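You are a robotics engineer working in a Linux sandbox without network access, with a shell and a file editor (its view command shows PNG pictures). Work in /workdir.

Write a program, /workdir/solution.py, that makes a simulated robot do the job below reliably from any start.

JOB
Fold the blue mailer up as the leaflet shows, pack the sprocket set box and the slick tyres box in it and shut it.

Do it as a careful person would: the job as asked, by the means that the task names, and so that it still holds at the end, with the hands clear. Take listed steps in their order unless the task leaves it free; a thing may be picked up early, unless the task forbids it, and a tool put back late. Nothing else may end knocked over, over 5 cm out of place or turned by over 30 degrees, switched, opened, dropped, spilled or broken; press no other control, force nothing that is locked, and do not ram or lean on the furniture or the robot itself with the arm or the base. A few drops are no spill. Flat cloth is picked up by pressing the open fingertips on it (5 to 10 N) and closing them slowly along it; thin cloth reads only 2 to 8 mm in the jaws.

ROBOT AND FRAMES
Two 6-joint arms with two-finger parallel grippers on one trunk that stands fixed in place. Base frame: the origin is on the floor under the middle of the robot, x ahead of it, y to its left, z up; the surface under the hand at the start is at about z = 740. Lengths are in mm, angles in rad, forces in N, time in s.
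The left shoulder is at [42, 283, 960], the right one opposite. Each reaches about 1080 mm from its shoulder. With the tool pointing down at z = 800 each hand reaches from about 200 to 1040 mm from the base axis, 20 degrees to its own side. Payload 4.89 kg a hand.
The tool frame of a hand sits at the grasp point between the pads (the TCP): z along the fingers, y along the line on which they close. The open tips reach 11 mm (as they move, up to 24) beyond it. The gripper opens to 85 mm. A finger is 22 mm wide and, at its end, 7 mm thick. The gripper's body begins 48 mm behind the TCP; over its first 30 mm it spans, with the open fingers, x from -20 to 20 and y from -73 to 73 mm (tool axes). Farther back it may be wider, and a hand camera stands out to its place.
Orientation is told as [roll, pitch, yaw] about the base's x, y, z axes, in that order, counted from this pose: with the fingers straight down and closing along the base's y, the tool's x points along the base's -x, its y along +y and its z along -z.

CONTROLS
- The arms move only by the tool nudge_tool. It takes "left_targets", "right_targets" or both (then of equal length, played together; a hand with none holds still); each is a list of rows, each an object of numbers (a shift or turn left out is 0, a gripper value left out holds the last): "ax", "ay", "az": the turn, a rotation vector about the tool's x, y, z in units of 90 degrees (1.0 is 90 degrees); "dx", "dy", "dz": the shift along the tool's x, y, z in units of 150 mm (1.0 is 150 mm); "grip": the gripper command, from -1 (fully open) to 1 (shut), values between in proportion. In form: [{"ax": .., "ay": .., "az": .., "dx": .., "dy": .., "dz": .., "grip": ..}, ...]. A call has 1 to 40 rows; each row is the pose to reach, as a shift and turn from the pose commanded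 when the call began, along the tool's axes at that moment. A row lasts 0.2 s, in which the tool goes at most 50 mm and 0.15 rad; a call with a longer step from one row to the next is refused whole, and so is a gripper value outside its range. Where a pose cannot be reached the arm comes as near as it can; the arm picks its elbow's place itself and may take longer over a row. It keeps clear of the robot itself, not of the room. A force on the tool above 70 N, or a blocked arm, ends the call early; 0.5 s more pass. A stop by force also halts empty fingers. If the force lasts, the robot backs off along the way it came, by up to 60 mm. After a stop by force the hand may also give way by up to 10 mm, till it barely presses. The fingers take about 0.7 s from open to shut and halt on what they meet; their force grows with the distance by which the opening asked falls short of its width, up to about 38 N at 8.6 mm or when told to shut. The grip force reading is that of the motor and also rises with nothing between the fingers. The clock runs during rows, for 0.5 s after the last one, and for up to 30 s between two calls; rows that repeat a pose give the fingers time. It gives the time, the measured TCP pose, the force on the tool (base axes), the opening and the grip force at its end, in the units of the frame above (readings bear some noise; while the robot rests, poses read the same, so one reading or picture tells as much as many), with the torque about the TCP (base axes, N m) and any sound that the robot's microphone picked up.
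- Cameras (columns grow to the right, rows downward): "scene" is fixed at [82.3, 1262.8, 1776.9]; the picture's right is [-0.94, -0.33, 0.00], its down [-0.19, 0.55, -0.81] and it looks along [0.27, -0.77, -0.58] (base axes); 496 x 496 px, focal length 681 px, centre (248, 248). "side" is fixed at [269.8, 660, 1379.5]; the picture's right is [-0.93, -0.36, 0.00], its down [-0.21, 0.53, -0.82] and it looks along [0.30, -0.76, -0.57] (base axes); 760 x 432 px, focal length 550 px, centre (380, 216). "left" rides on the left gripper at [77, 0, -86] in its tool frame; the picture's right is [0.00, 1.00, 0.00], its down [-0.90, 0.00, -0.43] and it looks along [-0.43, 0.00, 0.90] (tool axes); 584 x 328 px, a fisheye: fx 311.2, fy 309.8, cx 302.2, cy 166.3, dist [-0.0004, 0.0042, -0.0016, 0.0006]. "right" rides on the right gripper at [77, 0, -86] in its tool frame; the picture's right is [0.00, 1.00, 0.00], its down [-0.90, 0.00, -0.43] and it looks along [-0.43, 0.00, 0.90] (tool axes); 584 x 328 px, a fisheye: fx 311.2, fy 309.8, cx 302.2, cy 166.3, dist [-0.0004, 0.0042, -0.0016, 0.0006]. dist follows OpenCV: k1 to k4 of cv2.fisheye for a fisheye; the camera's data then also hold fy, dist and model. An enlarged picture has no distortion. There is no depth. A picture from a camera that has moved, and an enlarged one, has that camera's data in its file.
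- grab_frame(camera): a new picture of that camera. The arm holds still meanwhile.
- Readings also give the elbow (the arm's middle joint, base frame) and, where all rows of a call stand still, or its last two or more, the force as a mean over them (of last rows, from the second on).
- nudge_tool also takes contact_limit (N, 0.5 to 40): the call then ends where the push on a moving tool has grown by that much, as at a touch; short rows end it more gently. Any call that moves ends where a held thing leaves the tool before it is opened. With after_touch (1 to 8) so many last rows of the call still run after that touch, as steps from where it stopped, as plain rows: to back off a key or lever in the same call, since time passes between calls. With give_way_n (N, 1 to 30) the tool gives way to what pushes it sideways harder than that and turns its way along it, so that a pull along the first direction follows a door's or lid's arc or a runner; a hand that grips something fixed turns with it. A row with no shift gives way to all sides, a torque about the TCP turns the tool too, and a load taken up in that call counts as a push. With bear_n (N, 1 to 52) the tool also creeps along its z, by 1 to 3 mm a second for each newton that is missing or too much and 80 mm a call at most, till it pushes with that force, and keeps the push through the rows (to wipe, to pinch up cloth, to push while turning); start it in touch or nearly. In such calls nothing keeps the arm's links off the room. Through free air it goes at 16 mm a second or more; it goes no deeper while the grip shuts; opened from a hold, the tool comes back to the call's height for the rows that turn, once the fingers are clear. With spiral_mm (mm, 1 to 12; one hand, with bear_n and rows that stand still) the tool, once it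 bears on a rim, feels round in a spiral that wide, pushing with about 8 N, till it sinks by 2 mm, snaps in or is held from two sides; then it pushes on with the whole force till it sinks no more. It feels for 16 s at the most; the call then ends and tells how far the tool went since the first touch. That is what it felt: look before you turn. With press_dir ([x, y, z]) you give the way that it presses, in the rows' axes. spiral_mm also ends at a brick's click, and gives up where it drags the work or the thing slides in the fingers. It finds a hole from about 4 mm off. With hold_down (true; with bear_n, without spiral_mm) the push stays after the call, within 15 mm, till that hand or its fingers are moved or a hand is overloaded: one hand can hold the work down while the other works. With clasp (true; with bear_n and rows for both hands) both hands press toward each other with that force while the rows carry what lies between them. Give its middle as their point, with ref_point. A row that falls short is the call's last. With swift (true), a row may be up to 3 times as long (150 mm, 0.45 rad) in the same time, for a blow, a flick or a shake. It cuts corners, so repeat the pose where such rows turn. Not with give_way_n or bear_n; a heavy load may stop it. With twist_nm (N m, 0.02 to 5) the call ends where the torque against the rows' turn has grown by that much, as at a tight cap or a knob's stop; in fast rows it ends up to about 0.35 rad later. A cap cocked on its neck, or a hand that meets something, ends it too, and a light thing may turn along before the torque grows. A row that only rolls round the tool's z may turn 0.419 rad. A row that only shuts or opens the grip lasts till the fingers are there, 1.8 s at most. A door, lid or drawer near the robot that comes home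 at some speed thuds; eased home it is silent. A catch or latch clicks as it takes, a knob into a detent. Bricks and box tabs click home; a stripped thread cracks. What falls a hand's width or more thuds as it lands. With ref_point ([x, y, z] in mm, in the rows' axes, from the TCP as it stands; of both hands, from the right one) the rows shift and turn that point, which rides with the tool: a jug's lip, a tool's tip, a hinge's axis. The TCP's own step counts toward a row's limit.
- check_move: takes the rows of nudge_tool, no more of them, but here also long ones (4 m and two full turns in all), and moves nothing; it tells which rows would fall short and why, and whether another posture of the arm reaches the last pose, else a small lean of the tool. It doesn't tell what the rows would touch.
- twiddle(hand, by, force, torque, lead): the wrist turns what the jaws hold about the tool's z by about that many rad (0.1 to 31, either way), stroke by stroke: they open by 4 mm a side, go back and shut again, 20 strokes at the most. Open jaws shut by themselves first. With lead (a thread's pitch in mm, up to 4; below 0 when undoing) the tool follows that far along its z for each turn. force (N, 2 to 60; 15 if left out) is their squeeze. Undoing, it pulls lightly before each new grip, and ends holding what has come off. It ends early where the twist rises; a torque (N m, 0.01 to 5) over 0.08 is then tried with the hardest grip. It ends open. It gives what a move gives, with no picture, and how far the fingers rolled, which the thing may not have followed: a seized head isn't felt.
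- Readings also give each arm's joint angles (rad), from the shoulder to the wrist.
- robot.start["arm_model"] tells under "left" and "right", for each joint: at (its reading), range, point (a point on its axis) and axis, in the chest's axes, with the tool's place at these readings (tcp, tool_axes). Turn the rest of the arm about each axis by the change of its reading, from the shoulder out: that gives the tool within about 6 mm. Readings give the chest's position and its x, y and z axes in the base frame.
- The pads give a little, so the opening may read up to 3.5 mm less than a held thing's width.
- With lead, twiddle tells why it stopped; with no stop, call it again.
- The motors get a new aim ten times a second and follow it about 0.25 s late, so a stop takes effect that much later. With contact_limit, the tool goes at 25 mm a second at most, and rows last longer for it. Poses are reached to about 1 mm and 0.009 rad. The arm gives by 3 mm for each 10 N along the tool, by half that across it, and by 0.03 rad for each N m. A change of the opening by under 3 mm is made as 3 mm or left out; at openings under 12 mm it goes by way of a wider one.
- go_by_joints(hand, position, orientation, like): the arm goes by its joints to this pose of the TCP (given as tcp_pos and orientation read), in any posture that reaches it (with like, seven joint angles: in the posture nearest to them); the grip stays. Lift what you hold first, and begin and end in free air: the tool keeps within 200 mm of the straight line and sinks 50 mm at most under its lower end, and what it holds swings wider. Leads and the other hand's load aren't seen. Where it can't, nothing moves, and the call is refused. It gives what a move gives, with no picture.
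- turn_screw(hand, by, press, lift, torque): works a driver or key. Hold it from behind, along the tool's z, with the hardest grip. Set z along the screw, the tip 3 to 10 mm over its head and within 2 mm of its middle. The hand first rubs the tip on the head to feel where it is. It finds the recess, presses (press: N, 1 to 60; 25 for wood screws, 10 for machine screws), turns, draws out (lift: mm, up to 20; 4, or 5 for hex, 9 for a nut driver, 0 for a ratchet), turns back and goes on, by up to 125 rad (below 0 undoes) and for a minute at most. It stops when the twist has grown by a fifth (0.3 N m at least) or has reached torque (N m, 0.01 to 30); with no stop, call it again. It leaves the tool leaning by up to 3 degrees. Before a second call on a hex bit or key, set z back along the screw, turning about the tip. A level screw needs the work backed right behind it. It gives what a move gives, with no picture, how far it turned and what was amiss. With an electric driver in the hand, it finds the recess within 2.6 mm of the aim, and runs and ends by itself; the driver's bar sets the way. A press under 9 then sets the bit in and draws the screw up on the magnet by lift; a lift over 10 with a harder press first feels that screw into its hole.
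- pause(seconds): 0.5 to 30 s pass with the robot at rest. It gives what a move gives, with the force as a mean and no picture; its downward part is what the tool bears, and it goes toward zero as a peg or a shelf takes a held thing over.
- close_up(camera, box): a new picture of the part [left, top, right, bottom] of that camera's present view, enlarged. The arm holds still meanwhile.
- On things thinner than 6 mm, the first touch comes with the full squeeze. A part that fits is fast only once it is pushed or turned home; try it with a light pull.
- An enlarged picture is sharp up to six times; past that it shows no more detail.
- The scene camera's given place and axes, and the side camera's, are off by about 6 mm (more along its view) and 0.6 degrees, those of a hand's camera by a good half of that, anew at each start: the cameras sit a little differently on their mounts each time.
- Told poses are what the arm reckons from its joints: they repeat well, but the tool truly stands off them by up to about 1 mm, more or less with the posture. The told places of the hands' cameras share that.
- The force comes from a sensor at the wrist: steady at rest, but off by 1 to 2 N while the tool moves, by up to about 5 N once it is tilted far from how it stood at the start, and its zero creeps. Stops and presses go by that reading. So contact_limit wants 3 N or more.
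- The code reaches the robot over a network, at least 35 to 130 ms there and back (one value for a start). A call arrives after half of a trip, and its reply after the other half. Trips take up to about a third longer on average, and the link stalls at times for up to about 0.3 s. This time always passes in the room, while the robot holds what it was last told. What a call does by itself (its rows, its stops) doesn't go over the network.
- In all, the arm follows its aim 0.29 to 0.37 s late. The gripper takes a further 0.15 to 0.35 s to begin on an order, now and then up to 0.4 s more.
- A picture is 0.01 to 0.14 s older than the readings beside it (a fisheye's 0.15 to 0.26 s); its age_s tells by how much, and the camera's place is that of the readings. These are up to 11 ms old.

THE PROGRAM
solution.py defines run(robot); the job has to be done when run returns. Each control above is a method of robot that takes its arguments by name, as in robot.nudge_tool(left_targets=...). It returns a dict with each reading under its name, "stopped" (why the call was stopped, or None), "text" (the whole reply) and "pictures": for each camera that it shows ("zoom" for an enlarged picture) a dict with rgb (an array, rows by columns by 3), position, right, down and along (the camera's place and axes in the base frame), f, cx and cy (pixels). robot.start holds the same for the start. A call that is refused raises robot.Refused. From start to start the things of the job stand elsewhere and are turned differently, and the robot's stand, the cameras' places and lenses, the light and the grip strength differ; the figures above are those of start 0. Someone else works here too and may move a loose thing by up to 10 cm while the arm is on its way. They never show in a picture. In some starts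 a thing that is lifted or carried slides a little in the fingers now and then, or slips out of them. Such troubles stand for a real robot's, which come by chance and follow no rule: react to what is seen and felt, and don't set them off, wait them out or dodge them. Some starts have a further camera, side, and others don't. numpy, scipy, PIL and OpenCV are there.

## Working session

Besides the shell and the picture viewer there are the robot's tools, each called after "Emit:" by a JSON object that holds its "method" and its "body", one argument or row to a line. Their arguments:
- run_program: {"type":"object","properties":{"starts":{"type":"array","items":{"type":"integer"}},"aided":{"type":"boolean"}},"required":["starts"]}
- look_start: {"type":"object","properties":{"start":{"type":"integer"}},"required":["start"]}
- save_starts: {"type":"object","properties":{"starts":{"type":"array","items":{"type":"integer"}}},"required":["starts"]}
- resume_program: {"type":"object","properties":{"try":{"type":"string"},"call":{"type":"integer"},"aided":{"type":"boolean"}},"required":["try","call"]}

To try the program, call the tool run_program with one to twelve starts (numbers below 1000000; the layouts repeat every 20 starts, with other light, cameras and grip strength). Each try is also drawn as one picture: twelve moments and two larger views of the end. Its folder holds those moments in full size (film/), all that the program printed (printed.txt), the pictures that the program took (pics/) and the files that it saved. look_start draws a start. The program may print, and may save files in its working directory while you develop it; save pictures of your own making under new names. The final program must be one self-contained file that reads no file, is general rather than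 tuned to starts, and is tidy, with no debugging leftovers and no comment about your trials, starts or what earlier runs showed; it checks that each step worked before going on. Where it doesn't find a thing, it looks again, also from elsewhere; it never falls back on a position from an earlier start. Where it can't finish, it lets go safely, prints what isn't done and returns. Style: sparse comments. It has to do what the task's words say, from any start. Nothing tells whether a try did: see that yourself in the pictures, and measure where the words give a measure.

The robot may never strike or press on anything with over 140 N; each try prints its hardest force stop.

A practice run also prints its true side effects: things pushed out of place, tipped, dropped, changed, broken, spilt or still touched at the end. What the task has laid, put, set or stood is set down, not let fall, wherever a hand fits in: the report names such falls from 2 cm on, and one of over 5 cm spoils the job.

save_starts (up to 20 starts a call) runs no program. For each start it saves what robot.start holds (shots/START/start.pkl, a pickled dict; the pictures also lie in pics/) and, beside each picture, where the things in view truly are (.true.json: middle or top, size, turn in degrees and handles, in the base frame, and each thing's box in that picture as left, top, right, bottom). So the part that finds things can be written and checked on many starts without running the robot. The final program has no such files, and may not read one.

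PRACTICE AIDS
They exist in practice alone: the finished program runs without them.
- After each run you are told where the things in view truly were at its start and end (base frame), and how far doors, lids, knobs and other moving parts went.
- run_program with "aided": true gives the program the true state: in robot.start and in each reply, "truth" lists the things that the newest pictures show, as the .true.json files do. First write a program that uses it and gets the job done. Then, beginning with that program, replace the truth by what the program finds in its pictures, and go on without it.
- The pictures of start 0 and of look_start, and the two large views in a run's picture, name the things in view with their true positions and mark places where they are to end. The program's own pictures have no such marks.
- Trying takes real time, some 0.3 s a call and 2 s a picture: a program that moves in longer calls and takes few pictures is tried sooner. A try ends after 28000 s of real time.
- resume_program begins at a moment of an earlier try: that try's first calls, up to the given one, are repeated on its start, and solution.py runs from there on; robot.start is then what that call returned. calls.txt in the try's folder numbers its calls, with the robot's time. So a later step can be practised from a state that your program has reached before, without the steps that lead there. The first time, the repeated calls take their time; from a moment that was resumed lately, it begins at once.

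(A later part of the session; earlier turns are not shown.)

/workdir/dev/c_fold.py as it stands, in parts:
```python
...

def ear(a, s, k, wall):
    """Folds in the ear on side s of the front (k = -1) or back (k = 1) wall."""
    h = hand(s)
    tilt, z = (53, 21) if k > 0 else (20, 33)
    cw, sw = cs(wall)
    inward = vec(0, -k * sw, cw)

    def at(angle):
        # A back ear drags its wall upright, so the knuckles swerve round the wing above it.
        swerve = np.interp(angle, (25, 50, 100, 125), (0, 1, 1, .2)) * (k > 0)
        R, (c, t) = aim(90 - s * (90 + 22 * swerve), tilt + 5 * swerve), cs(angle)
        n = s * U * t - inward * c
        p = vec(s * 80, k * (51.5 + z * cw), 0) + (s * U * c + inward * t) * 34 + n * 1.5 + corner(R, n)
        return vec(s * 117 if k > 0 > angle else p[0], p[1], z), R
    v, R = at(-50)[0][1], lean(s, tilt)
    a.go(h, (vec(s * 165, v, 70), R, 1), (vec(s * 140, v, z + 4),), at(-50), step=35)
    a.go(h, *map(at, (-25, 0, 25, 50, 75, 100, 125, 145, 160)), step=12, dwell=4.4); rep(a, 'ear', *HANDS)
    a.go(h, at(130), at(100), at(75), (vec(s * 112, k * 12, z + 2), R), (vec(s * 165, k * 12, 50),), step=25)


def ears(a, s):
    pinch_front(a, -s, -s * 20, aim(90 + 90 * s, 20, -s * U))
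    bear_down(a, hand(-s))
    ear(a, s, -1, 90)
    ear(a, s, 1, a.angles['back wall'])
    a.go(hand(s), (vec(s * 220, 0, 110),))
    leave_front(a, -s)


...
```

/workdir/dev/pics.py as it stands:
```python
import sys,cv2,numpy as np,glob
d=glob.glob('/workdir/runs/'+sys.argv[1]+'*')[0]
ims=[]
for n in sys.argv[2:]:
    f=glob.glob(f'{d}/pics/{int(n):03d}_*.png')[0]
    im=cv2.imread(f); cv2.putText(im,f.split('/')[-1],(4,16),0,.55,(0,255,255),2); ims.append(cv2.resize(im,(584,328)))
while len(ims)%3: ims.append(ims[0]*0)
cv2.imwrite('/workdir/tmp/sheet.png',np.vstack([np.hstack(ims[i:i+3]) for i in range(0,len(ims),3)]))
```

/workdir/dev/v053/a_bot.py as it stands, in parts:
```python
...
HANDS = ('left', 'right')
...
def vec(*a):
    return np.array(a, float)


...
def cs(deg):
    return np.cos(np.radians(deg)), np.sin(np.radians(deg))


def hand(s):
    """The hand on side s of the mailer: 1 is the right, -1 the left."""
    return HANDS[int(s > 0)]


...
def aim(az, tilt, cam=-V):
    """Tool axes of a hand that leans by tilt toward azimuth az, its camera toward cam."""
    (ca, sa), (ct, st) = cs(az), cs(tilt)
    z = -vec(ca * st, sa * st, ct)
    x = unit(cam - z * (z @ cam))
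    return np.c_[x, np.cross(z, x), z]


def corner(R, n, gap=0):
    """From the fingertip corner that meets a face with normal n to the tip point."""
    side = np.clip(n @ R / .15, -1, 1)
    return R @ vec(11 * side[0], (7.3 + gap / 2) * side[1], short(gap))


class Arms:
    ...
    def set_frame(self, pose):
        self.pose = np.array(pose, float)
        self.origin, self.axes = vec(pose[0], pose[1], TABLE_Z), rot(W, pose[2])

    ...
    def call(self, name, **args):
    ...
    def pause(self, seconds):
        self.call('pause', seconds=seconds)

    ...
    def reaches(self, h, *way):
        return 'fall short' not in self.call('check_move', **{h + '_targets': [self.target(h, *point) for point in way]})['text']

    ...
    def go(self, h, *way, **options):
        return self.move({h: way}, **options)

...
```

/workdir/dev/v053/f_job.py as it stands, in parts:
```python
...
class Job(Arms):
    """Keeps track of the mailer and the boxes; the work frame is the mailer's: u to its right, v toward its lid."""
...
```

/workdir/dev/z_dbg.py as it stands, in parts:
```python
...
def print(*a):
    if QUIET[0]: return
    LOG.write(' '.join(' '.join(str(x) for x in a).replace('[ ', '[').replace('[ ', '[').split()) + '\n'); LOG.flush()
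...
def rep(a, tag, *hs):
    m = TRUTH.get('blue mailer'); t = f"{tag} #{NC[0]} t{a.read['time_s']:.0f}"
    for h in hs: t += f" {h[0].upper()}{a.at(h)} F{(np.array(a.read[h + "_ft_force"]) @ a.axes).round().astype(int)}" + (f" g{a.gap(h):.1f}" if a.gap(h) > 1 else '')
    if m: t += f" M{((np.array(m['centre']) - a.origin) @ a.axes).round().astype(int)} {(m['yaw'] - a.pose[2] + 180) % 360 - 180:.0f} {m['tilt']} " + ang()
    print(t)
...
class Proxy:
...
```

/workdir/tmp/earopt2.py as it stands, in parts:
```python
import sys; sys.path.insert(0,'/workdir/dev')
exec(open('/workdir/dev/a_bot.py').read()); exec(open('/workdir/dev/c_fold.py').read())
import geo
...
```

```bash
cd /workdir; python3 - <<'E'
import re
for l in open('/workdir/tmp/fake_new.txt'):
    parts=l.strip().split('; ')
    js=sorted((float(m),p.split(':')[0]) for p in parts for m in re.findall(r'J(-?[\d.]+)\(q3',p))
    print(parts[0][:40], js[:5])
E
grep -n "swerve" dev/c_fold.py
```

```text
== 0 t495 n202 goal[405. -20. -90.] [(0.17, 'ear'), (0.23, 'ear'), (0.23, 'ear'), (0.23, 'watch')]
== 1 t496 n202 goal[485. -55. -90.] []
== 2 t498 n202 goal[400. -15. -90.] [(0.17, 'ear'), (0.21, 'ear'), (0.22, 'ear'), (0.23, 'watch')]
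== 3 t494 n202 goal[440.   0. -90.] []
== 4 t495 n202 goal[522.  20. -90.] []
== 5 t496 n202 goal[514.   0. -90.] []
== 6 t496 n202 goal[527. -30. -90.] []
== 7 t498 n202 goal[459.  70. -90.] [(0.25, 'ear')]
== 8 t497 n202 goal[513.   0. -90.] []
== 9 t495 n202 goal[400.   0. -90.] [(0.19, 'ear'), (0.19, 'ear'), (0.25, 'ear'), (0.25, 'watch'), (0.25, 'watch')]
== 10 t495 n202 goal[545. -55. -90.] []
== 11 t495 n202 goal[400. -25. -90.] [(0.16, 'ear'), (0.21, 'ear'), (0.21, 'watch'), (0.22, 'ear')]
== 12 t499 n202 goal[400.  25. -90.] [(0.16, 'ear'), (0.21, 'ear'), (0.21, 'watch'), (0.22, 'ear')]
== 13 t495 n202 goal[430. -15. -90.] [(0.24, 'ear')]
== 14 t499 n202 goal[620.   5. -90.] []
== 15 t500 n202 goal[415.   0. -90.] [(0.22, 'ear'), (0.22, 'ear')]
== 16 t495 n202 goal[ 490. -130.  -90.] []
== 17 t497 n202 goal[415.   0. -90.] [(0.22, 'ear'), (0.22, 'ear')]
== 18 t494 n202 goal[560. -55. -90.] []
== 19 t495 n202 goal[523.  10. -90.] []
157:        # A back ear drags its wall upright, so the knuckles swerve round the wing above it.
158:        swerve = np.interp(angle, (25, 50, 100, 125), (0, 1, 1, .2)) * (k > 0)
159:        R, (c, t) = aim(90 - s * (90 + 22 * swerve), tilt + 5 * swerve), cs(angle)
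```

```bash
cd /workdir; cat > dev/e11.py <<'E'
def run(robot):
    a = Job(Proxy(robot))
    for y, yaw in ((0, -90), (25, -90), (25, -97), (25, -83)):
        for tag, k, az, dt in (('front', -1, 0, 0), ('old', 1, 0, 0), ('18', 1, 18, 6), ('22', 1, 22, 5)):
            res = []
            for x in (400, 380, 365, 350, 335, 320):
                a.set_frame((x, y, yaw)); s = -1
                tilt, z = (53, 21) if k > 0 else (20, 33)
                cw, sw = cs(72 if k > 0 else 90); inward = vec(0, -k * sw, cw)
                def at(angle):
                    f = np.interp(angle, (25, 50, 100, 125), (0, 1, 1, .2))
                    R, (c, t) = aim(90 - s * (90 + az * f), tilt + dt * f), cs(angle)
                    n = s * U * t - inward * c
                    p = vec(s * 80, k * (51.5 + z * cw), 0) + (s * U * c + inward * t) * 34 + n * 1.5 + corner(R, n)
                    return vec(p[0], p[1], z), R, 1
                ok = a.reaches('left', *map(at, (-50, 0, 50, 75, 100, 125, 160)))
                res.append(f'{x}{"+" if ok else "-"}')
                if not ok: break
            print('R', y, yaw, tag, *res)
E
dev/b.sh dev/e11.py 2>&1 | tail -2; cat dev/b.sh
```

```text
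built
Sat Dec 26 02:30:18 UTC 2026
#!/bin/bash
# dev/b.sh [final] : build solution.py with or without the debug hooks
cd /workdir; SRC="dev/a_bot.py dev/b_see.py dev/c_fold.py dev/d_finish.py dev/f_job.py"
if [ "$1" = final ]; then cat $SRC | sed -E '/^\s*(rep|seen|boxerr)\(/d; s/; (rep|seen|boxerr)\(.*$//' > solution.py
else cat $SRC dev/z_dbg.py "$@" > solution.py; fi
python3 -m py_compile solution.py && echo built; date
```

Emit:
{"method": "run_program", "body": {
  "starts": [9],
  "aided": true
}}

```text
start 9: the program ran to its end; ended at 10 s after 71 calls; force stops 0; side effects: none; picture: runs/057_start9/film.png
truly, at the start (base frame, mm): blue mailer middle [417.0, 36.0, 741.0], turned -96.0 degrees; sprocket set box middle [529.0, 348.0, 749.0], turned 32.0 degrees; blue mailer inside top [421.0, 36.0, 743.0], turned -96.0 degrees; slick tyres box middle [518.0, -338.0, 749.0], turned -150.0 degrees; mailer leaflet middle [837.0, -64.0, 873.0], turned -92.0 degrees; blue mailer left lid wing middle [590.0, 114.0, 741.0], turned to 0.0 degrees (shut 90.0, open 0.0); blue mailer right lid wing middle [571.0, -75.0, 741.0], turned to 0.0 degrees (shut 90.0, open 0.0); blue mailer left back ear middle [508.0, 130.0, 741.0], turned to 0.0 degrees (shut 90.0, open 0.0); blue mailer left inner wall middle [435.0, 219.0, 741.0], turned to -0.0 degrees (shut 90.0, open 0.0); orange club t-shirt middle [615.0, -634.0, 773.0], its own corners (two of the hem, then the upper outer ends) [[549.0, -637.0, 741.0], [605.0, -639.0, 741.0], [643.0, -733.0, 741.0], [557.0, -556.0, 746.0]], the middle of its top edge [697.0, -640.0, 742.0], 20% lying open; blue mailer left wall top middle [432.0, 186.0, 741.0], turned to -0.0 degrees (shut 90.0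, open 0.0); blue mailer right back ear middle [488.0, -74.0, 741.0], turned to 0.0 degrees (shut 90.0, open 0.0); blue mailer left outer wall middle [428.0, 151.0, 741.0], turned to -0.0 degrees (shut 90.0, open 0.0); blue mailer tuck flap middle [658.0, 12.0, 741.0], turned to -0.0 degrees (shut 90.0, open 0.0); blue mailer lid middle [580.0, 20.0, 741.0], turned to -0.0 degrees (shut 90.0, open 0.0); blue mailer right inner wall middle [398.0, -146.0, 741.0], turned to -0.0 degrees (shut 90.0, open 0.0)
truly, at the end (base frame, mm): blue mailer middle [417.0, 36.0, 741.0], turned -96.0 degrees; sprocket set box middle [529.0, 348.0, 749.0], turned 32.0 degrees; blue mailer inside top [421.0, 36.0, 743.0], turned -96.0 degrees; slick tyres box middle [518.0, -338.0, 749.0], turned -150.0 degrees; mailer leaflet middle [837.0, -64.0, 873.0], turned -92.0 degrees; blue mailer left lid wing middle [590.0, 114.0, 741.0], turned to 0.0 degrees (shut 90.0, open 0.0); blue mailer right lid wing middle [571.0, -75.0, 741.0], turned to 0.0 degrees (shut 90.0, open 0.0); blue mailer left back ear middle [508.0, 130.0, 741.0], turned to 0.0 degrees (shut 90.0, open 0.0); blue mailer left inner wall middle [435.0, 219.0, 741.0], turned to -0.0 degrees (shut 90.0, open 0.0); blue mailer left wall top middle [432.0, 186.0, 741.0], turned to -0.0 degrees (shut 90.0, open 0.0); orange club t-shirt middle [615.0, -634.0, 773.0], its own corners (two of the hem, then the upper outer ends) [[549.0, -637.0, 741.0], [605.0, -639.0, 741.0], [643.0, -733.0, 741.0], [557.0, -556.0, 746.0]], the middle of its top edge [697.0, -640.0, 742.0], 20% lying open; blue mailer right back ear middle [488.0, -74.0, 741.0], turned to 0.0 degrees (shut 90.0, open 0.0); blue mailer left outer wall middle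 [428.0, 151.0, 741.0], turned to -0.0 degrees (shut 90.0, open 0.0); blue mailer tuck flap middle [658.0, 12.0, 741.0], turned to -0.0 degrees (shut 90.0, open 0.0); blue mailer lid middle [580.0, 20.0, 741.0], turned to -0.0 degrees (shut 90.0, open 0.0); blue mailer right inner wall middle [398.0, -146.0, 741.0], turned to -0.0 degrees (shut 90.0, open 0.0)
truly, parts that move: blue mailer left lid wing turns from 90 (shut) to 0 (open) degrees: 0 at the start, 0 to 0 on the way, 0 at the end; blue mailer right lid wing turns from 90 (shut) to 0 (open) degrees: 0 at the start, 0 to 0 on the way, 0 at the end; blue mailer left back ear turns from 90 (shut) to 0 (open) degrees: 0 at the start, 0 to 0 on the way, 0 at the end; blue mailer left inner wall turns from 90 (shut) to 0 (open) degrees: -0 at the start, -0 to -0 on the way, -0 at the end; blue mailer left wall top turns from 90 (shut) to 0 (open) degrees: -0 at the start, -0 to -0 on the way, -0 at the end; blue mailer right back ear turns from 90 (shut) to 0 (open) degrees: 0 at the start, 0 to 0 on the way, 0 at the end; blue mailer left outer wall turns from 90 (shut) to 0 (open) degrees: -0 at the start, -0 to -0 on the way, -0 at the end; blue mailer tuck flap turns from 90 (shut) to 0 (open) degrees: -0 at the start, -0 to -0 on the way, -0 at the end
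```

```bash
cd /workdir; grep '^R' runs/057_start9/log.txt; grep '!' runs/057_start9/log.txt | tail -3
```

```text
R 0 -90 front 400+ 380+ 365+ 350+ 335+ 320+
R 0 -90 old 400+ 380+ 365+ 350+ 335+ 320+
R 0 -90 18 400+ 380+ 365+ 350-
R 0 -90 22 400+ 380+ 365-
R 25 -90 front 400+ 380+ 365+ 350+ 335+ 320-
R 25 -90 old 400+ 380+ 365+ 350+ 335+ 320+
R 25 -90 18 400+ 380+ 365-
R 25 -90 22 400+ 380-
R 25 -97 front 400+ 380+ 365+ 350+ 335+ 320+
R 25 -97 old 400+ 380+ 365+ 350+ 335+ 320+
R 25 -97 18 400+ 380+ 365+ 350+ 335+ 320-
R 25 -97 22 400+ 380+ 365+ 350+ 335-
R 25 -83 front 400+ 380+ 365+ 350+ 335-
R 25 -83 old 400+ 380+ 365+ 350+ 335-
R 25 -83 18 400-
R 25 -83 22 400-
! 69 ["left hand would fall short: row 5 (row 5: the arm would meet the robot's body; short by
! 70 ["left hand would fall short: row 4, 5 (row 4: the arm would meet the robot's body; short
! 71 ["left hand would fall short: row 3, 4, 5 (row 3: the arm would meet the robot's body; sho
```

```bash
cd /workdir; python3 - <<'E'
import re
p='/workdir/dev/c_fold.py'; t=open(p).read()
i=t.index('def ear(a'); j=t.index('def ears(a')
t=t[:i]+'''def ear(a, s, k, wall):
    """Folds in the ear on side s of the front (k = -1) or back (k = 1) wall."""
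    h = hand(s)
    tilt, z = (53, 21) if k > 0 else (20, 33)
    cw, sw = cs(wall)
    inward = vec(0, -k * sw, cw)

    def at(angle, swerve=0):
        share = np.interp(angle, (25, 50, 100, 125), (0, 1, 1, .2)) * (k > 0)
        R, (c, t) = aim(90 - s * (90 + swerve * share), tilt + 5 * share), cs(angle)
        n = s * U * t - inward * c
        p = vec(s * 80, k * (51.5 + z * cw), 0) + (s * U * c + inward * t) * 34 + n * 1.5 + corner(R, n)
        return vec(s * 117 if k > 0 > angle else p[0], p[1], z), R, 1
    (_, v, _), R, _ = at(-50)
    a.go(h, (vec(s * 165, v, 70), R, 1), (vec(s * 140, v, z + 4),), at(-50), step=35)
    # A back ear drags its wall upright, so the knuckles swerve round the wing above it.
    sweep = (-25, 0, 25, 50, 75, 100, 125, 145, 160)
    swerve = next((d for d in (22, 16, 9) if k > 0 and a.reaches(h, *[at(angle, d + 3) for angle in sweep])), 0)
    a.go(h, *[at(angle, swerve) for angle in sweep], step=12, dwell=4.4); rep(a, f'ear{swerve}', *HANDS)
    a.go(h, at(130), at(100), at(75), (vec(s * 112, k * 12, z + 2), R), (vec(s * 165, k * 12, 50),), step=25)


'''+t[j:]
open(p,'w').write(t)
E
cat > dev/e10.py <<'E'
def run(robot):
    a = Job(Proxy(robot)); a.set_frame((513.3, 0.6, -89.7)); s = -1; h = 'left'
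    a.grip = {'left': 1., 'right': 1.}
    def show(tag):
        a.call('grab_frame', camera='scene'); a.call('grab_frame', camera='left'); rep(a, tag, 'left')
    show('start')
    ear(a, s, 1, 71); show('after'); print(TRUTH.get('left lid wing'), TRUTH.get('left back ear'), TRUTH.get('left front ear'))
    a.go(h, (vec(s * 220, 0, 110),)); a.pause(5); show('end')
E
dev/b.sh dev/e10.py
```

```text
built
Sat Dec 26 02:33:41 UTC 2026
```

Emit:
{"method": "resume_program", "body": {
  "try": "053_start120868",
  "call": 105,
  "aided": true
}}

```text
start 120868: the program ran to its end; ended at 258 s after 12 calls; force stops 0; side effects: spares mailer is still touched; spares mailer front is still touched; picture: runs/058_start120868/film.png
truly, at the start (base frame, mm): blue mailer middle [533.0, -76.0, 741.0], turned -116.0 degrees; sprocket set box middle [668.0, 300.0, 749.0], turned 177.0 degrees; blue mailer inside top [537.0, -78.0, 743.0], turned -116.0 degrees; slick tyres box middle [655.0, -363.0, 749.0], turned -95.0 degrees; blue mailer right inner wall middle [454.0, -242.0, 741.0], turned to -0.0 degrees (shut 90.0, open 0.0); blue mailer right back ear middle [562.0, -204.0, 741.0], turned to 0.0 degrees (shut 90.0, open 0.0); blue mailer right wall top middle [468.0, -211.0, 741.0], turned to -0.0 degrees (shut 90.0, open 0.0); blue mailer left inner wall middle [612.0, 90.0, 741.0], turned to -0.0 degrees (shut 90.0, open 0.0); blue mailer right lid wing middle [640.0, -233.0, 741.0], turned to 0.0 degrees (shut 90.0, open 0.0); blue mailer left front ear middle [504.0, 52.0, 741.0], turned to -0.0 degrees (shut 90.0, open 0.0); blue mailer left wall top middle [598.0, 59.0, 741.0], turned to -0.0 degrees (shut 90.0, open 0.0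); blue mailer right outer wall middle [483.0, -180.0, 741.0], turned to -0.0 degrees (shut 90.0, open 0.0); blue mailer left outer wall middle [583.0, 28.0, 741.0], turned to -0.0 degrees (shut 90.0, open 0.0); blue mailer back wall middle [608.0, -112.0, 741.0], turned to -0.0 degrees (shut 90.0, open 0.0); blue mailer left back ear middle [651.0, -19.0, 741.0], turned to 0.0 degrees (shut 90.0, open 0.0); blue mailer right front ear middle [415.0, -133.0, 741.0], turned to -0.0 degrees (shut 90.0, open 0.0)
truly, at the end (base frame, mm): blue mailer middle [514.0, 2.0, 742.0], turned -90.0 degrees; sprocket set box middle [668.0, 300.0, 749.0], turned 177.0 degrees; slick tyres box middle [655.0, -363.0, 749.0], turned -95.0 degrees; blue mailer front wall middle [462.0, 2.0, 773.0], turned to 89.8 degrees (shut 90.0, open 0.0); blue mailer right front ear middle [485.0, -78.0, 772.0], turned to 90.5 degrees (shut 90.0, open 0.0); blue mailer right outer wall middle [514.0, -113.0, 742.0], turned to 0.1 degrees (shut 90.0, open 0.0); blue mailer right back ear middle [554.0, -79.0, 777.0], turned to 87.0 degrees (shut 90.0, open 0.0); blue mailer left front ear middle [485.0, 82.0, 772.0], turned to 91.4 degrees (shut 90.0, open 0.0); blue mailer back wall middle [576.0, 2.0, 771.0], turned to 70.9 degrees (shut 90.0, open 0.0); blue mailer right wall top middle [515.0, -148.0, 742.0], turned to -0.0 degrees (shut 90.0, open 0.0); blue mailer left inner wall middle [513.0, 186.0, 742.0], turned to 0.5 degrees (shut 90.0, open 0.0); blue mailer left back ear middle [554.0, 81.0, 777.0], turned to 93.3 degrees (shut 90.0, open 0.0); blue mailer left wall top middle [514.0, 152.0, 742.0], turned to -0.5 degrees (shut 90.0, open 0.0); blue mailer left outer wall middle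 [514.0, 117.0, 742.0], turned to 0.1 degrees (shut 90.0, open 0.0); blue mailer lid middle [602.0, 3.0, 848.0], turned to 0.6 degrees (shut 90.0, open 0.0); blue mailer right inner wall middle [515.0, -182.0, 742.0], turned to -0.0 degrees (shut 90.0, open 0.0)
truly, parts that move: blue mailer right inner wall turns from 90 (shut) to 0 (open) degrees: -0 at the start, -0 to -0 on the way, -0 at the end; blue mailer right back ear turns from 90 (shut) to 0 (open) degrees: 0 at the start, 0 to 87 on the way, 87 at the end; blue mailer right wall top turns from 90 (shut) to 0 (open) degrees: -0 at the start, -0 to -0 on the way, -0 at the end; blue mailer left inner wall turns from 90 (shut) to 0 (open) degrees: -0 at the start, -0 to 0.5 on the way, 0.5 at the end; blue mailer right lid wing turns from 90 (shut) to 0 (open) degrees: 0 at the start, 0 to 0 on the way, 0 at the end; blue mailer left front ear turns from 90 (shut) to 0 (open) degrees: -0 at the start, -0 to 91.4 on the way, 91.4 at the end; blue mailer left wall top turns from 90 (shut) to 0 (open) degrees: -0 at the start, -0.5 to -0 on the way, -0.5 at the end; blue mailer right outer wall turns from 90 (shut) to 0 (open) degrees: -0 at the start, -0 to 0.1 on the way, 0.1 at the end
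```

```bash
cd /workdir; cat runs/058_start120868/log.txt
```

```text
start #2 t236 L[-165.4 -12.2 50.2] F[2 0 -1] M[-1 1 2] -0 0 FW90 BW71 LFE91 LBE-6 RFE90 RBE87
! 4 ['every row is in reach']
ear22 #5 t248 L[-46.2 35.2 20.9] F[2 0 -1] R[20.2 -50.6 6.1] F[1 0 5] g3.2 M[-1 2 1] -0 0 LBE161
after #8 t250 L[-165.1 12.8 49.8] F[2 0 -2] M[-1 1 2] -0 0 LBE93
{'name': 'blue mailer left lid wing', 'centre': [602.0, 97.0, 848.0], 'handles': [[605.0, 120.0, 858.0]], 'moves': 'turns', 'axis': [0.32, 0.0, 0.95], 'pivot': [601.0, 74.0, 847.0], 'now': 0.0, 'shut_open': [90.0, 0.0]} {'name': 'blue mailer left back ear', 'centre': [554.0, 81.0, 777.0], 'handles': [[537.0, 80.0, 779.0]], 'moves': 'turns', 'axis': [0.33, 0.0, 0.95], 'pivot': [576.0, 82.0, 772.0], 'now': 93.3, 'shut_open': [90.0, 0.0]} {'name': 'blue mailer left front ear', 'centre': [485.0, 81.0, 772.0], 'handles': [[502.0, 81.0, 768.0]], 'moves': 'turns', 'axis': [0.0, 0.0, -1.0], 'pivot': [462.0, 82.0, 774.0], 'now': 91.4, 'shut_open': [90.0, 0.0]}
end #12 t257 L[-219.5 0. 110.2] F[2 1 -2] M[-1 1 1] -0 0
```

```bash
cd /workdir; cat runs/053_start120989/printed.txt; cat dev/segs.py; python3 dev/segs.py 053 | grep -A3 120989 | cut -c1-900; sed -n '1,3p;150,185p' runs/053_start120989/calls.txt | cut -c1-200; ls runs/053_start120989/pics | grep png | tr '\n' ' '
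```

```text
Rolling the right side wall: felt nothing under the fingers
Packing the slick tyres box: stopped in row 8 (right hand): the held thing left the tool; the commanded pose is now the measured one
The mailer is folded, packed and shut.
import sys,glob
# calls between the overhead looks (pairs of grab_frame), per run
for d in sorted(glob.glob(f'runs/{sys.argv[1]}_*')):
    L=[l.split() for l in open(d+'/calls.txt')]
    out=[];n=0;i=0
    while i<len(L):
        if L[i][3]=='grab_frame':
            k=0
            while i<len(L) and L[i][3]=='grab_frame': k+=1;i+=1
            out.append(f'{n}'+('|' if k>1 else ','));n=0
        else: n+=1;i+=1
    print(d[-8:],''.join(out))
rt120989 1|1|1|2|15|1,9|1,29|1,15|1,15|1,23|1,23|1,23|3,4,6|3,6|3,4,6|1,15|1,10|1,13|
rt121010 1|1|1|2|15|1,9|1,29|1,15|1,15|1,23|1,23|3,4,6|3,4,6|1,15|1,11|1,13|
rt121131 1|1|2|15|1,9|1,29|1,15|1,15|1,23|1,25|3,4,6|3,5|3,4,6|1,15|1,11|1,13|
1 2.0 s nudge_tool
2 2.0 s grab_frame
3 2.1 s grab_frame
150 343.1 s nudge_tool
151 348.0 s nudge_tool
152 350.0 s nudge_tool
153 352.8 s nudge_tool
154 355.8 s nudge_tool
155 359.9 s nudge_tool
156 362.1 s nudge_tool
157 363.7 s nudge_tool
158 365.6 s nudge_tool
159 367.9 s nudge_tool
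160 368.9 s nudge_tool
161 370.5 s nudge_tool
162 372.4 s nudge_tool
163 374.6 s nudge_tool
164 376.9 s nudge_tool
165 379.7 s nudge_tool
166 383.3 s nudge_tool
167 383.4 s grab_frame
168 383.4 s grab_frame
169 388.2 s nudge_tool
170 388.2 s grab_frame
171 390.1 s nudge_tool
172 391.7 s nudge_tool
173 394.1 s nudge_tool
174 395.0 s nudge_tool
175 398.4 s nudge_tool
176 400.4 s nudge_tool
177 402.3 s nudge_tool
178 407.1 s nudge_tool
179 409.1 s nudge_tool
180 411.9 s nudge_tool
181 414.8 s nudge_tool
182 419.0 s nudge_tool
183 421.2 s nudge_tool
184 422.8 s nudge_tool
185 425.1 s nudge_tool
000_left.png 000_right.png 000_scene.png 000_side.png 002_left.png 003_right.png 005_left.png 006_right.png 009_left.png 010_right.png 014_left.png 015_right.png 037_left.png 038_right.png 041_right.png 054_left.png 055_right.png 058_right.png 097_left.png 098_right.png 101_right.png 121_left.png 122_right.png 124_left.png 143_left.png 144_right.png 147_left.png 174_left.png 175_right.png 177_right.png 204_left.png 205_right.png 207_right.png 234_left.png 235_right.png 239_left.png 244_right.png 252_left.png 253_right.png 257_right.png 265_left.png 266_right.png 270_right.png 275_left.png 283_left.png 284_right.png 286_left.png 303_left.png 304_right.png 307_right.png 318_left.png 319_right.png 322_right.png 337_left.png 338_right.png 
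```

```bash
cd /workdir; python3 dev/pics.py 053_start120989 174 175 204 205 234 235
```

```text
(no output)
```

View /workdir/tmp/sheet.png

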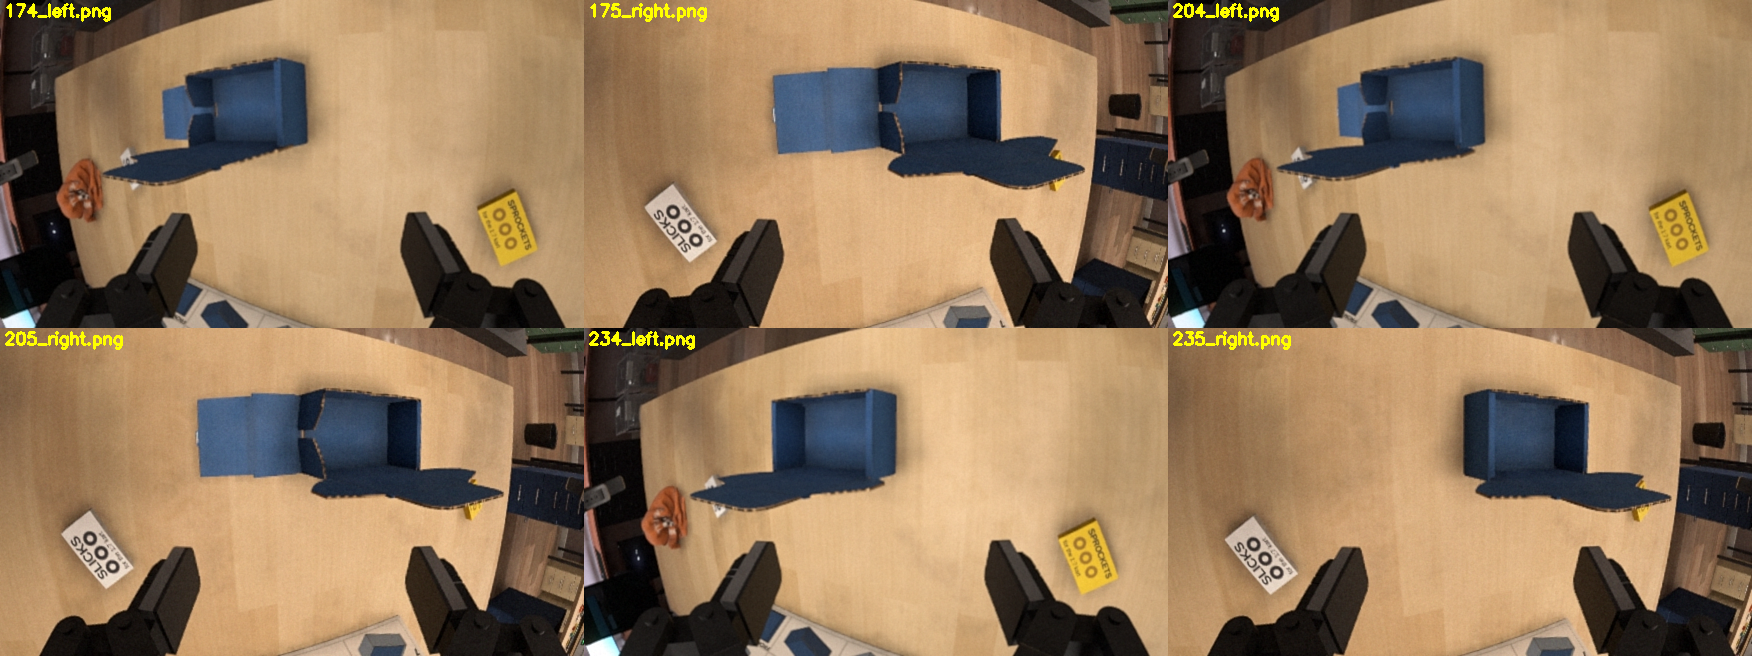

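```bash
cd /workdir; dev/b.sh final; cp solution.py dev/final_059.py; mkdir -p dev/v059; cp dev/{a_bot,b_see,c_fold,d_finish,f_job}.py dev/v059/; diff dev/final_053.py solution.py; grep -n "rep(\|seen(\|boxerr(\|open(" solution.py
```

```text
built
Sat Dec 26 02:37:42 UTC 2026
567c567
<     R, z = (lean(s, 53), 21) if k > 0 else (lean(s, 20), 33)
---
>     tilt, z = (53, 21) if k > 0 else (20, 33)
571,572c571,573
<     def at(angle):
<         c, t = cs(angle)
---
>     def at(angle, swerve=0):
>         share = np.interp(angle, (25, 50, 100, 125), (0, 1, 1, .2)) * (k > 0)
>         R, (c, t) = aim(90 - s * (90 + swerve * share), tilt + 5 * share), cs(angle)
575,577c576,577
<         clear_of_wing = k > 0 > angle
<         return (vec(s * 117 if clear_of_wing else p[0], p[1], z),)
<     v = at(-50)[0][1]
---
>         return vec(s * 117 if k > 0 > angle else p[0], p[1], z), R, 1
>     (_, v, _), R, _ = at(-50)
579,580c579,583
<     a.go(h, *map(at, (-25, 0, 25, 50, 75, 100, 125, 145, 160)), step=12, dwell=4.4)
<     a.go(h, at(130), at(100), at(75), (vec(s * 112, k * 12, z + 2),), (vec(s * 165, k * 12, 50),), step=25)
---
>     # A back ear drags its wall upright, so the knuckles swerve round the wing above it.
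>     sweep = (-25, 0, 25, 50, 75, 100, 125, 145, 160)
>     swerve = next((d for d in (22, 16, 9) if k > 0 and a.reaches(h, *[at(angle, d + 3) for angle in sweep])), 0)
>     a.go(h, *[at(angle, swerve) for angle in sweep], step=12, dwell=4.4)
>     a.go(h, at(130), at(100), at(75), (vec(s * 112, k * 12, z + 2), R), (vec(s * 165, k * 12, 50),), step=25)
```

Emit:
{"method": "run_program", "body": {
  "starts": [150012,150133,150254,150375,150496,150617,150738,150859,150968,151085,151200,151331]
}}

```text
start 150012: the program ran to its end; ended at 566 s after 257 calls; force stops 0; side effects: none; picture: runs/059_start150012/film.png
truly, at the start (base frame, mm): blue mailer middle [386.0, 12.0, 741.0], turned -40.0 degrees; sprocket set box middle [469.0, 325.0, 749.0], turned -51.0 degrees; blue mailer inside top [389.0, 15.0, 743.0], turned -40.0 degrees; slick tyres box middle [455.0, -304.0, 749.0], turned 134.0 degrees; blue mailer tuck flap middle [542.0, 198.0, 741.0], turned to -0.0 degrees (shut 90.0, open 0.0); blue mailer lid middle [492.0, 138.0, 741.0], turned to -0.0 degrees (shut 90.0, open 0.0); blue mailer right lid wing middle [565.0, 77.0, 741.0], turned to 0.0 degrees (shut 90.0, open 0.0); blue mailer left lid wing middle [419.0, 199.0, 741.0], turned to 0.0 degrees (shut 90.0, open 0.0); blue mailer right inner wall middle [527.0, -106.0, 741.0], turned to -0.0 degrees (shut 90.0, open 0.0); blue mailer right wall top middle [501.0, -84.0, 741.0], turned to -0.0 degrees (shut 90.0, open 0.0); blue mailer back wall middle [440.0, 76.0, 741.0], turned to -0.0 degrees (shut 90.0, open 0.0); blue mailer right outer wall middle [475.0, -62.0, 741.0], turned to -0.0 degrees (shut 90.0, open 0.0); blue mailer right front ear middle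 [413.0, -117.0, 741.0], turned to -0.0 degrees (shut 90.0, open 0.0); blue mailer right back ear middle [517.0, 9.0, 741.0], turned to 0.0 degrees (shut 90.0, open 0.0); blue mailer left back ear middle [360.0, 140.0, 741.0], turned to 0.0 degrees (shut 90.0, open 0.0); mailer leaflet middle [868.0, -37.0, 873.0], turned -85.0 degrees
truly, at the end (base frame, mm): blue mailer middle [419.0, 23.0, 741.0], turned -88.0 degrees; sprocket set box middle [430.0, -11.0, 752.0], turned 2.0 degrees; blue mailer inside top [423.0, 23.0, 743.0], turned -88.0 degrees; slick tyres box middle [425.0, 58.0, 752.0], turned -178.0 degrees; blue mailer right wall top middle [421.0, -57.0, 804.0], turned to 93.7 degrees (shut 90.0, open 0.0); blue mailer left wall top middle [416.0, 103.0, 804.0], turned to 93.8 degrees (shut 90.0, open 0.0); blue mailer left back ear middle [444.0, 104.0, 771.0], turned to 89.5 degrees (shut 90.0, open 0.0); blue mailer right outer wall middle [422.0, -60.0, 773.0], turned to 89.6 degrees (shut 90.0, open 0.0); blue mailer right back ear middle [450.0, -56.0, 771.0], turned to 89.5 degrees (shut 90.0, open 0.0); blue mailer left outer wall middle [416.0, 107.0, 773.0], turned to 89.6 degrees (shut 90.0, open 0.0); blue mailer right lid wing middle [423.0, -47.0, 779.0], turned to 94.8 degrees (shut 90.0, open 0.0); blue mailer left lid wing middle [417.0, 94.0, 779.0], turned to 93.5 degrees (shut 90.0, open 0.0); blue mailer right inner wall middle [421.0, -53.0, 773.0], turned to 85.6 degrees (shut 90.0, open 0.0); blue mailer left inner wall middle [416.0, 99.0, 773.0], turned to 85.5 degrees (shut 90.0, open 0.0); blue mailer right front ear middle [392.0, -58.0, 772.0], turned to 89.6 degrees (shut 90.0, open 0.0); blue mailer left front ear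 middle [386.0, 102.0, 772.0], turned to 89.4 degrees (shut 90.0, open 0.0)
truly, parts that move: blue mailer tuck flap turns from 90 (shut) to 0 (open) degrees: -0 at the start, -0 to 124.8 on the way, 88.2 at the end; blue mailer lid turns from 90 (shut) to 0 (open) degrees: -0 at the start, -5.3 to 91.5 on the way, 91.4 at the end; blue mailer right lid wing turns from 90 (shut) to 0 (open) degrees: 0 at the start, 0 to 163.4 on the way, 94.8 at the end; blue mailer left lid wing turns from 90 (shut) to 0 (open) degrees: 0 at the start, -0.2 to 160.9 on the way, 93.5 at the end; blue mailer right inner wall turns from 90 (shut) to 0 (open) degrees: -0 at the start, -0 to 109.3 on the way, 85.6 at the end; blue mailer right wall top turns from 90 (shut) to 0 (open) degrees: -0 at the start, -1.5 to 97.8 on the way, 93.7 at the end; blue mailer back wall turns from 90 (shut) to 0 (open) degrees: -0 at the start, -0 to 144.9 on the way, 89.4 at the end; blue mailer right outer wall turns from 90 (shut) to 0 (open) degrees: -0 at the start, -0 to 90.4 on the way, 89.6 at the end
The mailer is folded, packed and shut.

start 150133: the program ran to its end; ended at 549 s after 255 calls; force stops 0; side effects: none; picture: runs/059_start150133/film.png
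truly, at the start (base frame, mm): blue mailer middle [451.0, -15.0, 741.0], turned -83.0 degrees; sprocket set box middle [577.0, 275.0, 749.0], turned 129.0 degrees; blue mailer inside top [455.0, -14.0, 743.0], turned -83.0 degrees; slick tyres box middle [509.0, -392.0, 749.0], turned 1.0 degrees; blue mailer left lid wing middle [602.0, 100.0, 741.0], turned to 0.0 degrees (shut 90.0, open 0.0); blue mailer left back ear middle [519.0, 97.0, 741.0], turned to 0.0 degrees (shut 90.0, open 0.0); blue mailer right inner wall middle [474.0, -197.0, 741.0], turned to -0.0 degrees (shut 90.0, open 0.0); blue mailer right lid wing middle [626.0, -88.0, 741.0], turned to 0.0 degrees (shut 90.0, open 0.0); blue mailer right back ear middle [544.0, -106.0, 741.0], turned to 0.0 degrees (shut 90.0, open 0.0); blue mailer right wall top middle [469.0, -163.0, 741.0], turned to -0.0 degrees (shut 90.0, open 0.0); blue mailer left inner wall middle [428.0, 168.0, 741.0], turned to -0.0 degrees (shut 90.0, open 0.0); blue mailer left wall top middle [432.0, 134.0, 741.0], turned to -0.0 degrees (shut 90.0, open 0.0); blue mailer right outer wall middle [465.0, -129.0, 741.0], turned to -0.0 degrees (shut 90.0, open 0.0); blue mailer left outer wall middle [436.0, 99.0, 741.0], turned to -0.0 degrees (shut 90.0, open 0.0); blue mailer lid middle [614.0, 6.0, 741.0], turned to -0.0 degrees (shut 90.0, open 0.0); blue mailer tuck flap middle [691.0, 16.0, 741.0], turned to -0.0 degrees (shut 90.0, open 0.0)
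truly, at the end (base frame, mm): blue mailer middle [444.0, -11.0, 741.0], turned -91.0 degrees; sprocket set box middle [455.0, -45.0, 752.0], turned 179.0 degrees; blue mailer inside top [448.0, -11.0, 743.0], turned -91.0 degrees; slick tyres box middle [452.0, 25.0, 752.0], turned 1.0 degrees; blue mailer right wall top middle [443.0, -91.0, 804.0], turned to 94.0 degrees (shut 90.0, open 0.0); blue mailer left wall top middle [445.0, 69.0, 804.0], turned to 93.2 degrees (shut 90.0, open 0.0); blue mailer right back ear middle [472.0, -91.0, 771.0], turned to 89.8 degrees (shut 90.0, open 0.0); blue mailer right outer wall middle [443.0, -95.0, 773.0], turned to 89.6 degrees (shut 90.0, open 0.0); blue mailer left back ear middle [474.0, 69.0, 771.0], turned to 89.5 degrees (shut 90.0, open 0.0); blue mailer left outer wall middle [445.0, 73.0, 773.0], turned to 89.6 degrees (shut 90.0, open 0.0); blue mailer right lid wing middle [445.0, -81.0, 779.0], turned to 95.3 degrees (shut 90.0, open 0.0); blue mailer left lid wing middle [447.0, 60.0, 779.0], turned to 92.2 degrees (shut 90.0, open 0.0); blue mailer right inner wall middle [443.0, -87.0, 773.0], turned to 85.3 degrees (shut 90.0, open 0.0); blue mailer left inner wall middle [445.0, 65.0, 773.0], turned to 86.1 degrees (shut 90.0, open 0.0); blue mailer right front ear middle [414.0, -91.0, 772.0], turned to 89.7 degrees (shut 90.0, open 0.0); blue mailer left front ear middle [416.0, 69.0, 772.0], turned to 89.4 degrees (shut 90.0, open 0.0)
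truly, parts that move: blue mailer left lid wing turns from 90 (shut) to 0 (open) degrees: 0 at the start, -0.2 to 159.3 on the way, 92.2 at the end; blue mailer left back ear turns from 90 (shut) to 0 (open) degrees: 0 at the start, -17.1 to 152.2 on the way, 89.5 at the end; blue mailer right inner wall turns from 90 (shut) to 0 (open) degrees: -0 at the start, -0 to 108.8 on the way, 85.3 at the end; blue mailer right lid wing turns from 90 (shut) to 0 (open) degrees: 0 at the start, -0.1 to 164.5 on the way, 95.3 at the end; blue mailer right back ear turns from 90 (shut) to 0 (open) degrees: 0 at the start, -17.1 to 161.1 on the way, 89.8 at the end; blue mailer right wall top turns from 90 (shut) to 0 (open) degrees: -0 at the start, -1.2 to 96.2 on the way, 94 at the end; blue mailer left inner wall turns from 90 (shut) to 0 (open) degrees: -0 at the start, -0 to 108.6 on the way, 86.1 at the end; blue mailer left wall top turns from 90 (shut) to 0 (open) degrees: -0 at the start, -0 to 98.4 on the way, 93.2 at the end
The mailer is folded, packed and shut.

start 150254: the program ran to its end; ended at 553 s after 255 calls; force stops 0; side effects: none; picture: runs/059_start150254/film.png
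truly, at the start (base frame, mm): blue mailer middle [660.0, -9.0, 741.0], turned -126.0 degrees; sprocket set box middle [658.0, 381.0, 749.0], turned 101.0 degrees; blue mailer inside top [663.0, -11.0, 743.0], turned -126.0 degrees; slick tyres box middle [697.0, -295.0, 749.0], turned 74.0 degrees; blue mailer right inner wall middle [552.0, -158.0, 741.0], turned to -0.0 degrees (shut 90.0, open 0.0); blue mailer right wall top middle [572.0, -130.0, 741.0], turned to -0.0 degrees (shut 90.0, open 0.0); blue mailer right outer wall middle [593.0, -102.0, 741.0], turned to -0.0 degrees (shut 90.0, open 0.0); blue mailer right front ear middle [534.0, -44.0, 741.0], turned to -0.0 degrees (shut 90.0, open 0.0); blue mailer right back ear middle [666.0, -140.0, 741.0], turned to 0.0 degrees (shut 90.0, open 0.0); blue mailer left front ear middle [654.0, 122.0, 741.0], turned to -0.0 degrees (shut 90.0, open 0.0); blue mailer left inner wall middle [768.0, 140.0, 741.0], turned to -0.0 degrees (shut 90.0, open 0.0); blue mailer right lid wing middle [737.0, -182.0, 741.0], turned to 0.0 degrees (shut 90.0, open 0.0); blue mailer left wall top middle [748.0, 112.0, 741.0], turned to -0.0 degrees (shut 90.0, open 0.0); blue mailer front wall middle [593.0, 39.0, 741.0], turned to 0.0 degrees (shut 90.0, open 0.0); blue mailer back wall middle [728.0, -58.0, 741.0], turned to -0.0 degrees (shut 90.0, open 0.0); blue mailer left outer wall middle [728.0, 84.0, 741.0], turned to -0.0 degrees (shut 90.0, open 0.0)
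truly, at the end (base frame, mm): blue mailer middle [638.0, 4.0, 741.0], turned -92.0 degrees; sprocket set box middle [647.0, -32.0, 752.0], turned 180.0 degrees; blue mailer inside top [642.0, 4.0, 743.0], turned -92.0 degrees; slick tyres box middle [646.0, 39.0, 752.0], turned 0.0 degrees; blue mailer right wall top middle [636.0, -76.0, 804.0], turned to 94.0 degrees (shut 90.0, open 0.0); blue mailer left wall top middle [640.0, 84.0, 804.0], turned to 93.8 degrees (shut 90.0, open 0.0); blue mailer right back ear middle [664.0, -77.0, 771.0], turned to 89.5 degrees (shut 90.0, open 0.0); blue mailer right outer wall middle [636.0, -80.0, 773.0], turned to 89.6 degrees (shut 90.0, open 0.0); blue mailer right lid wing middle [637.0, -67.0, 779.0], turned to 93.7 degrees (shut 90.0, open 0.0); blue mailer left outer wall middle [640.0, 87.0, 773.0], turned to 89.6 degrees (shut 90.0, open 0.0); blue mailer left back ear middle [669.0, 83.0, 771.0], turned to 89.5 degrees (shut 90.0, open 0.0); blue mailer left lid wing middle [642.0, 75.0, 779.0], turned to 92.4 degrees (shut 90.0, open 0.0); blue mailer right inner wall middle [636.0, -73.0, 773.0], turned to 85.3 degrees (shut 90.0, open 0.0); blue mailer left inner wall middle [640.0, 80.0, 773.0], turned to 85.5 degrees (shut 90.0, open 0.0); blue mailer left front ear middle [611.0, 85.0, 772.0], turned to 89.4 degrees (shut 90.0, open 0.0); blue mailer right front ear middle [606.0, -75.0, 772.0], turned to 89.4 degrees (shut 90.0, open 0.0)
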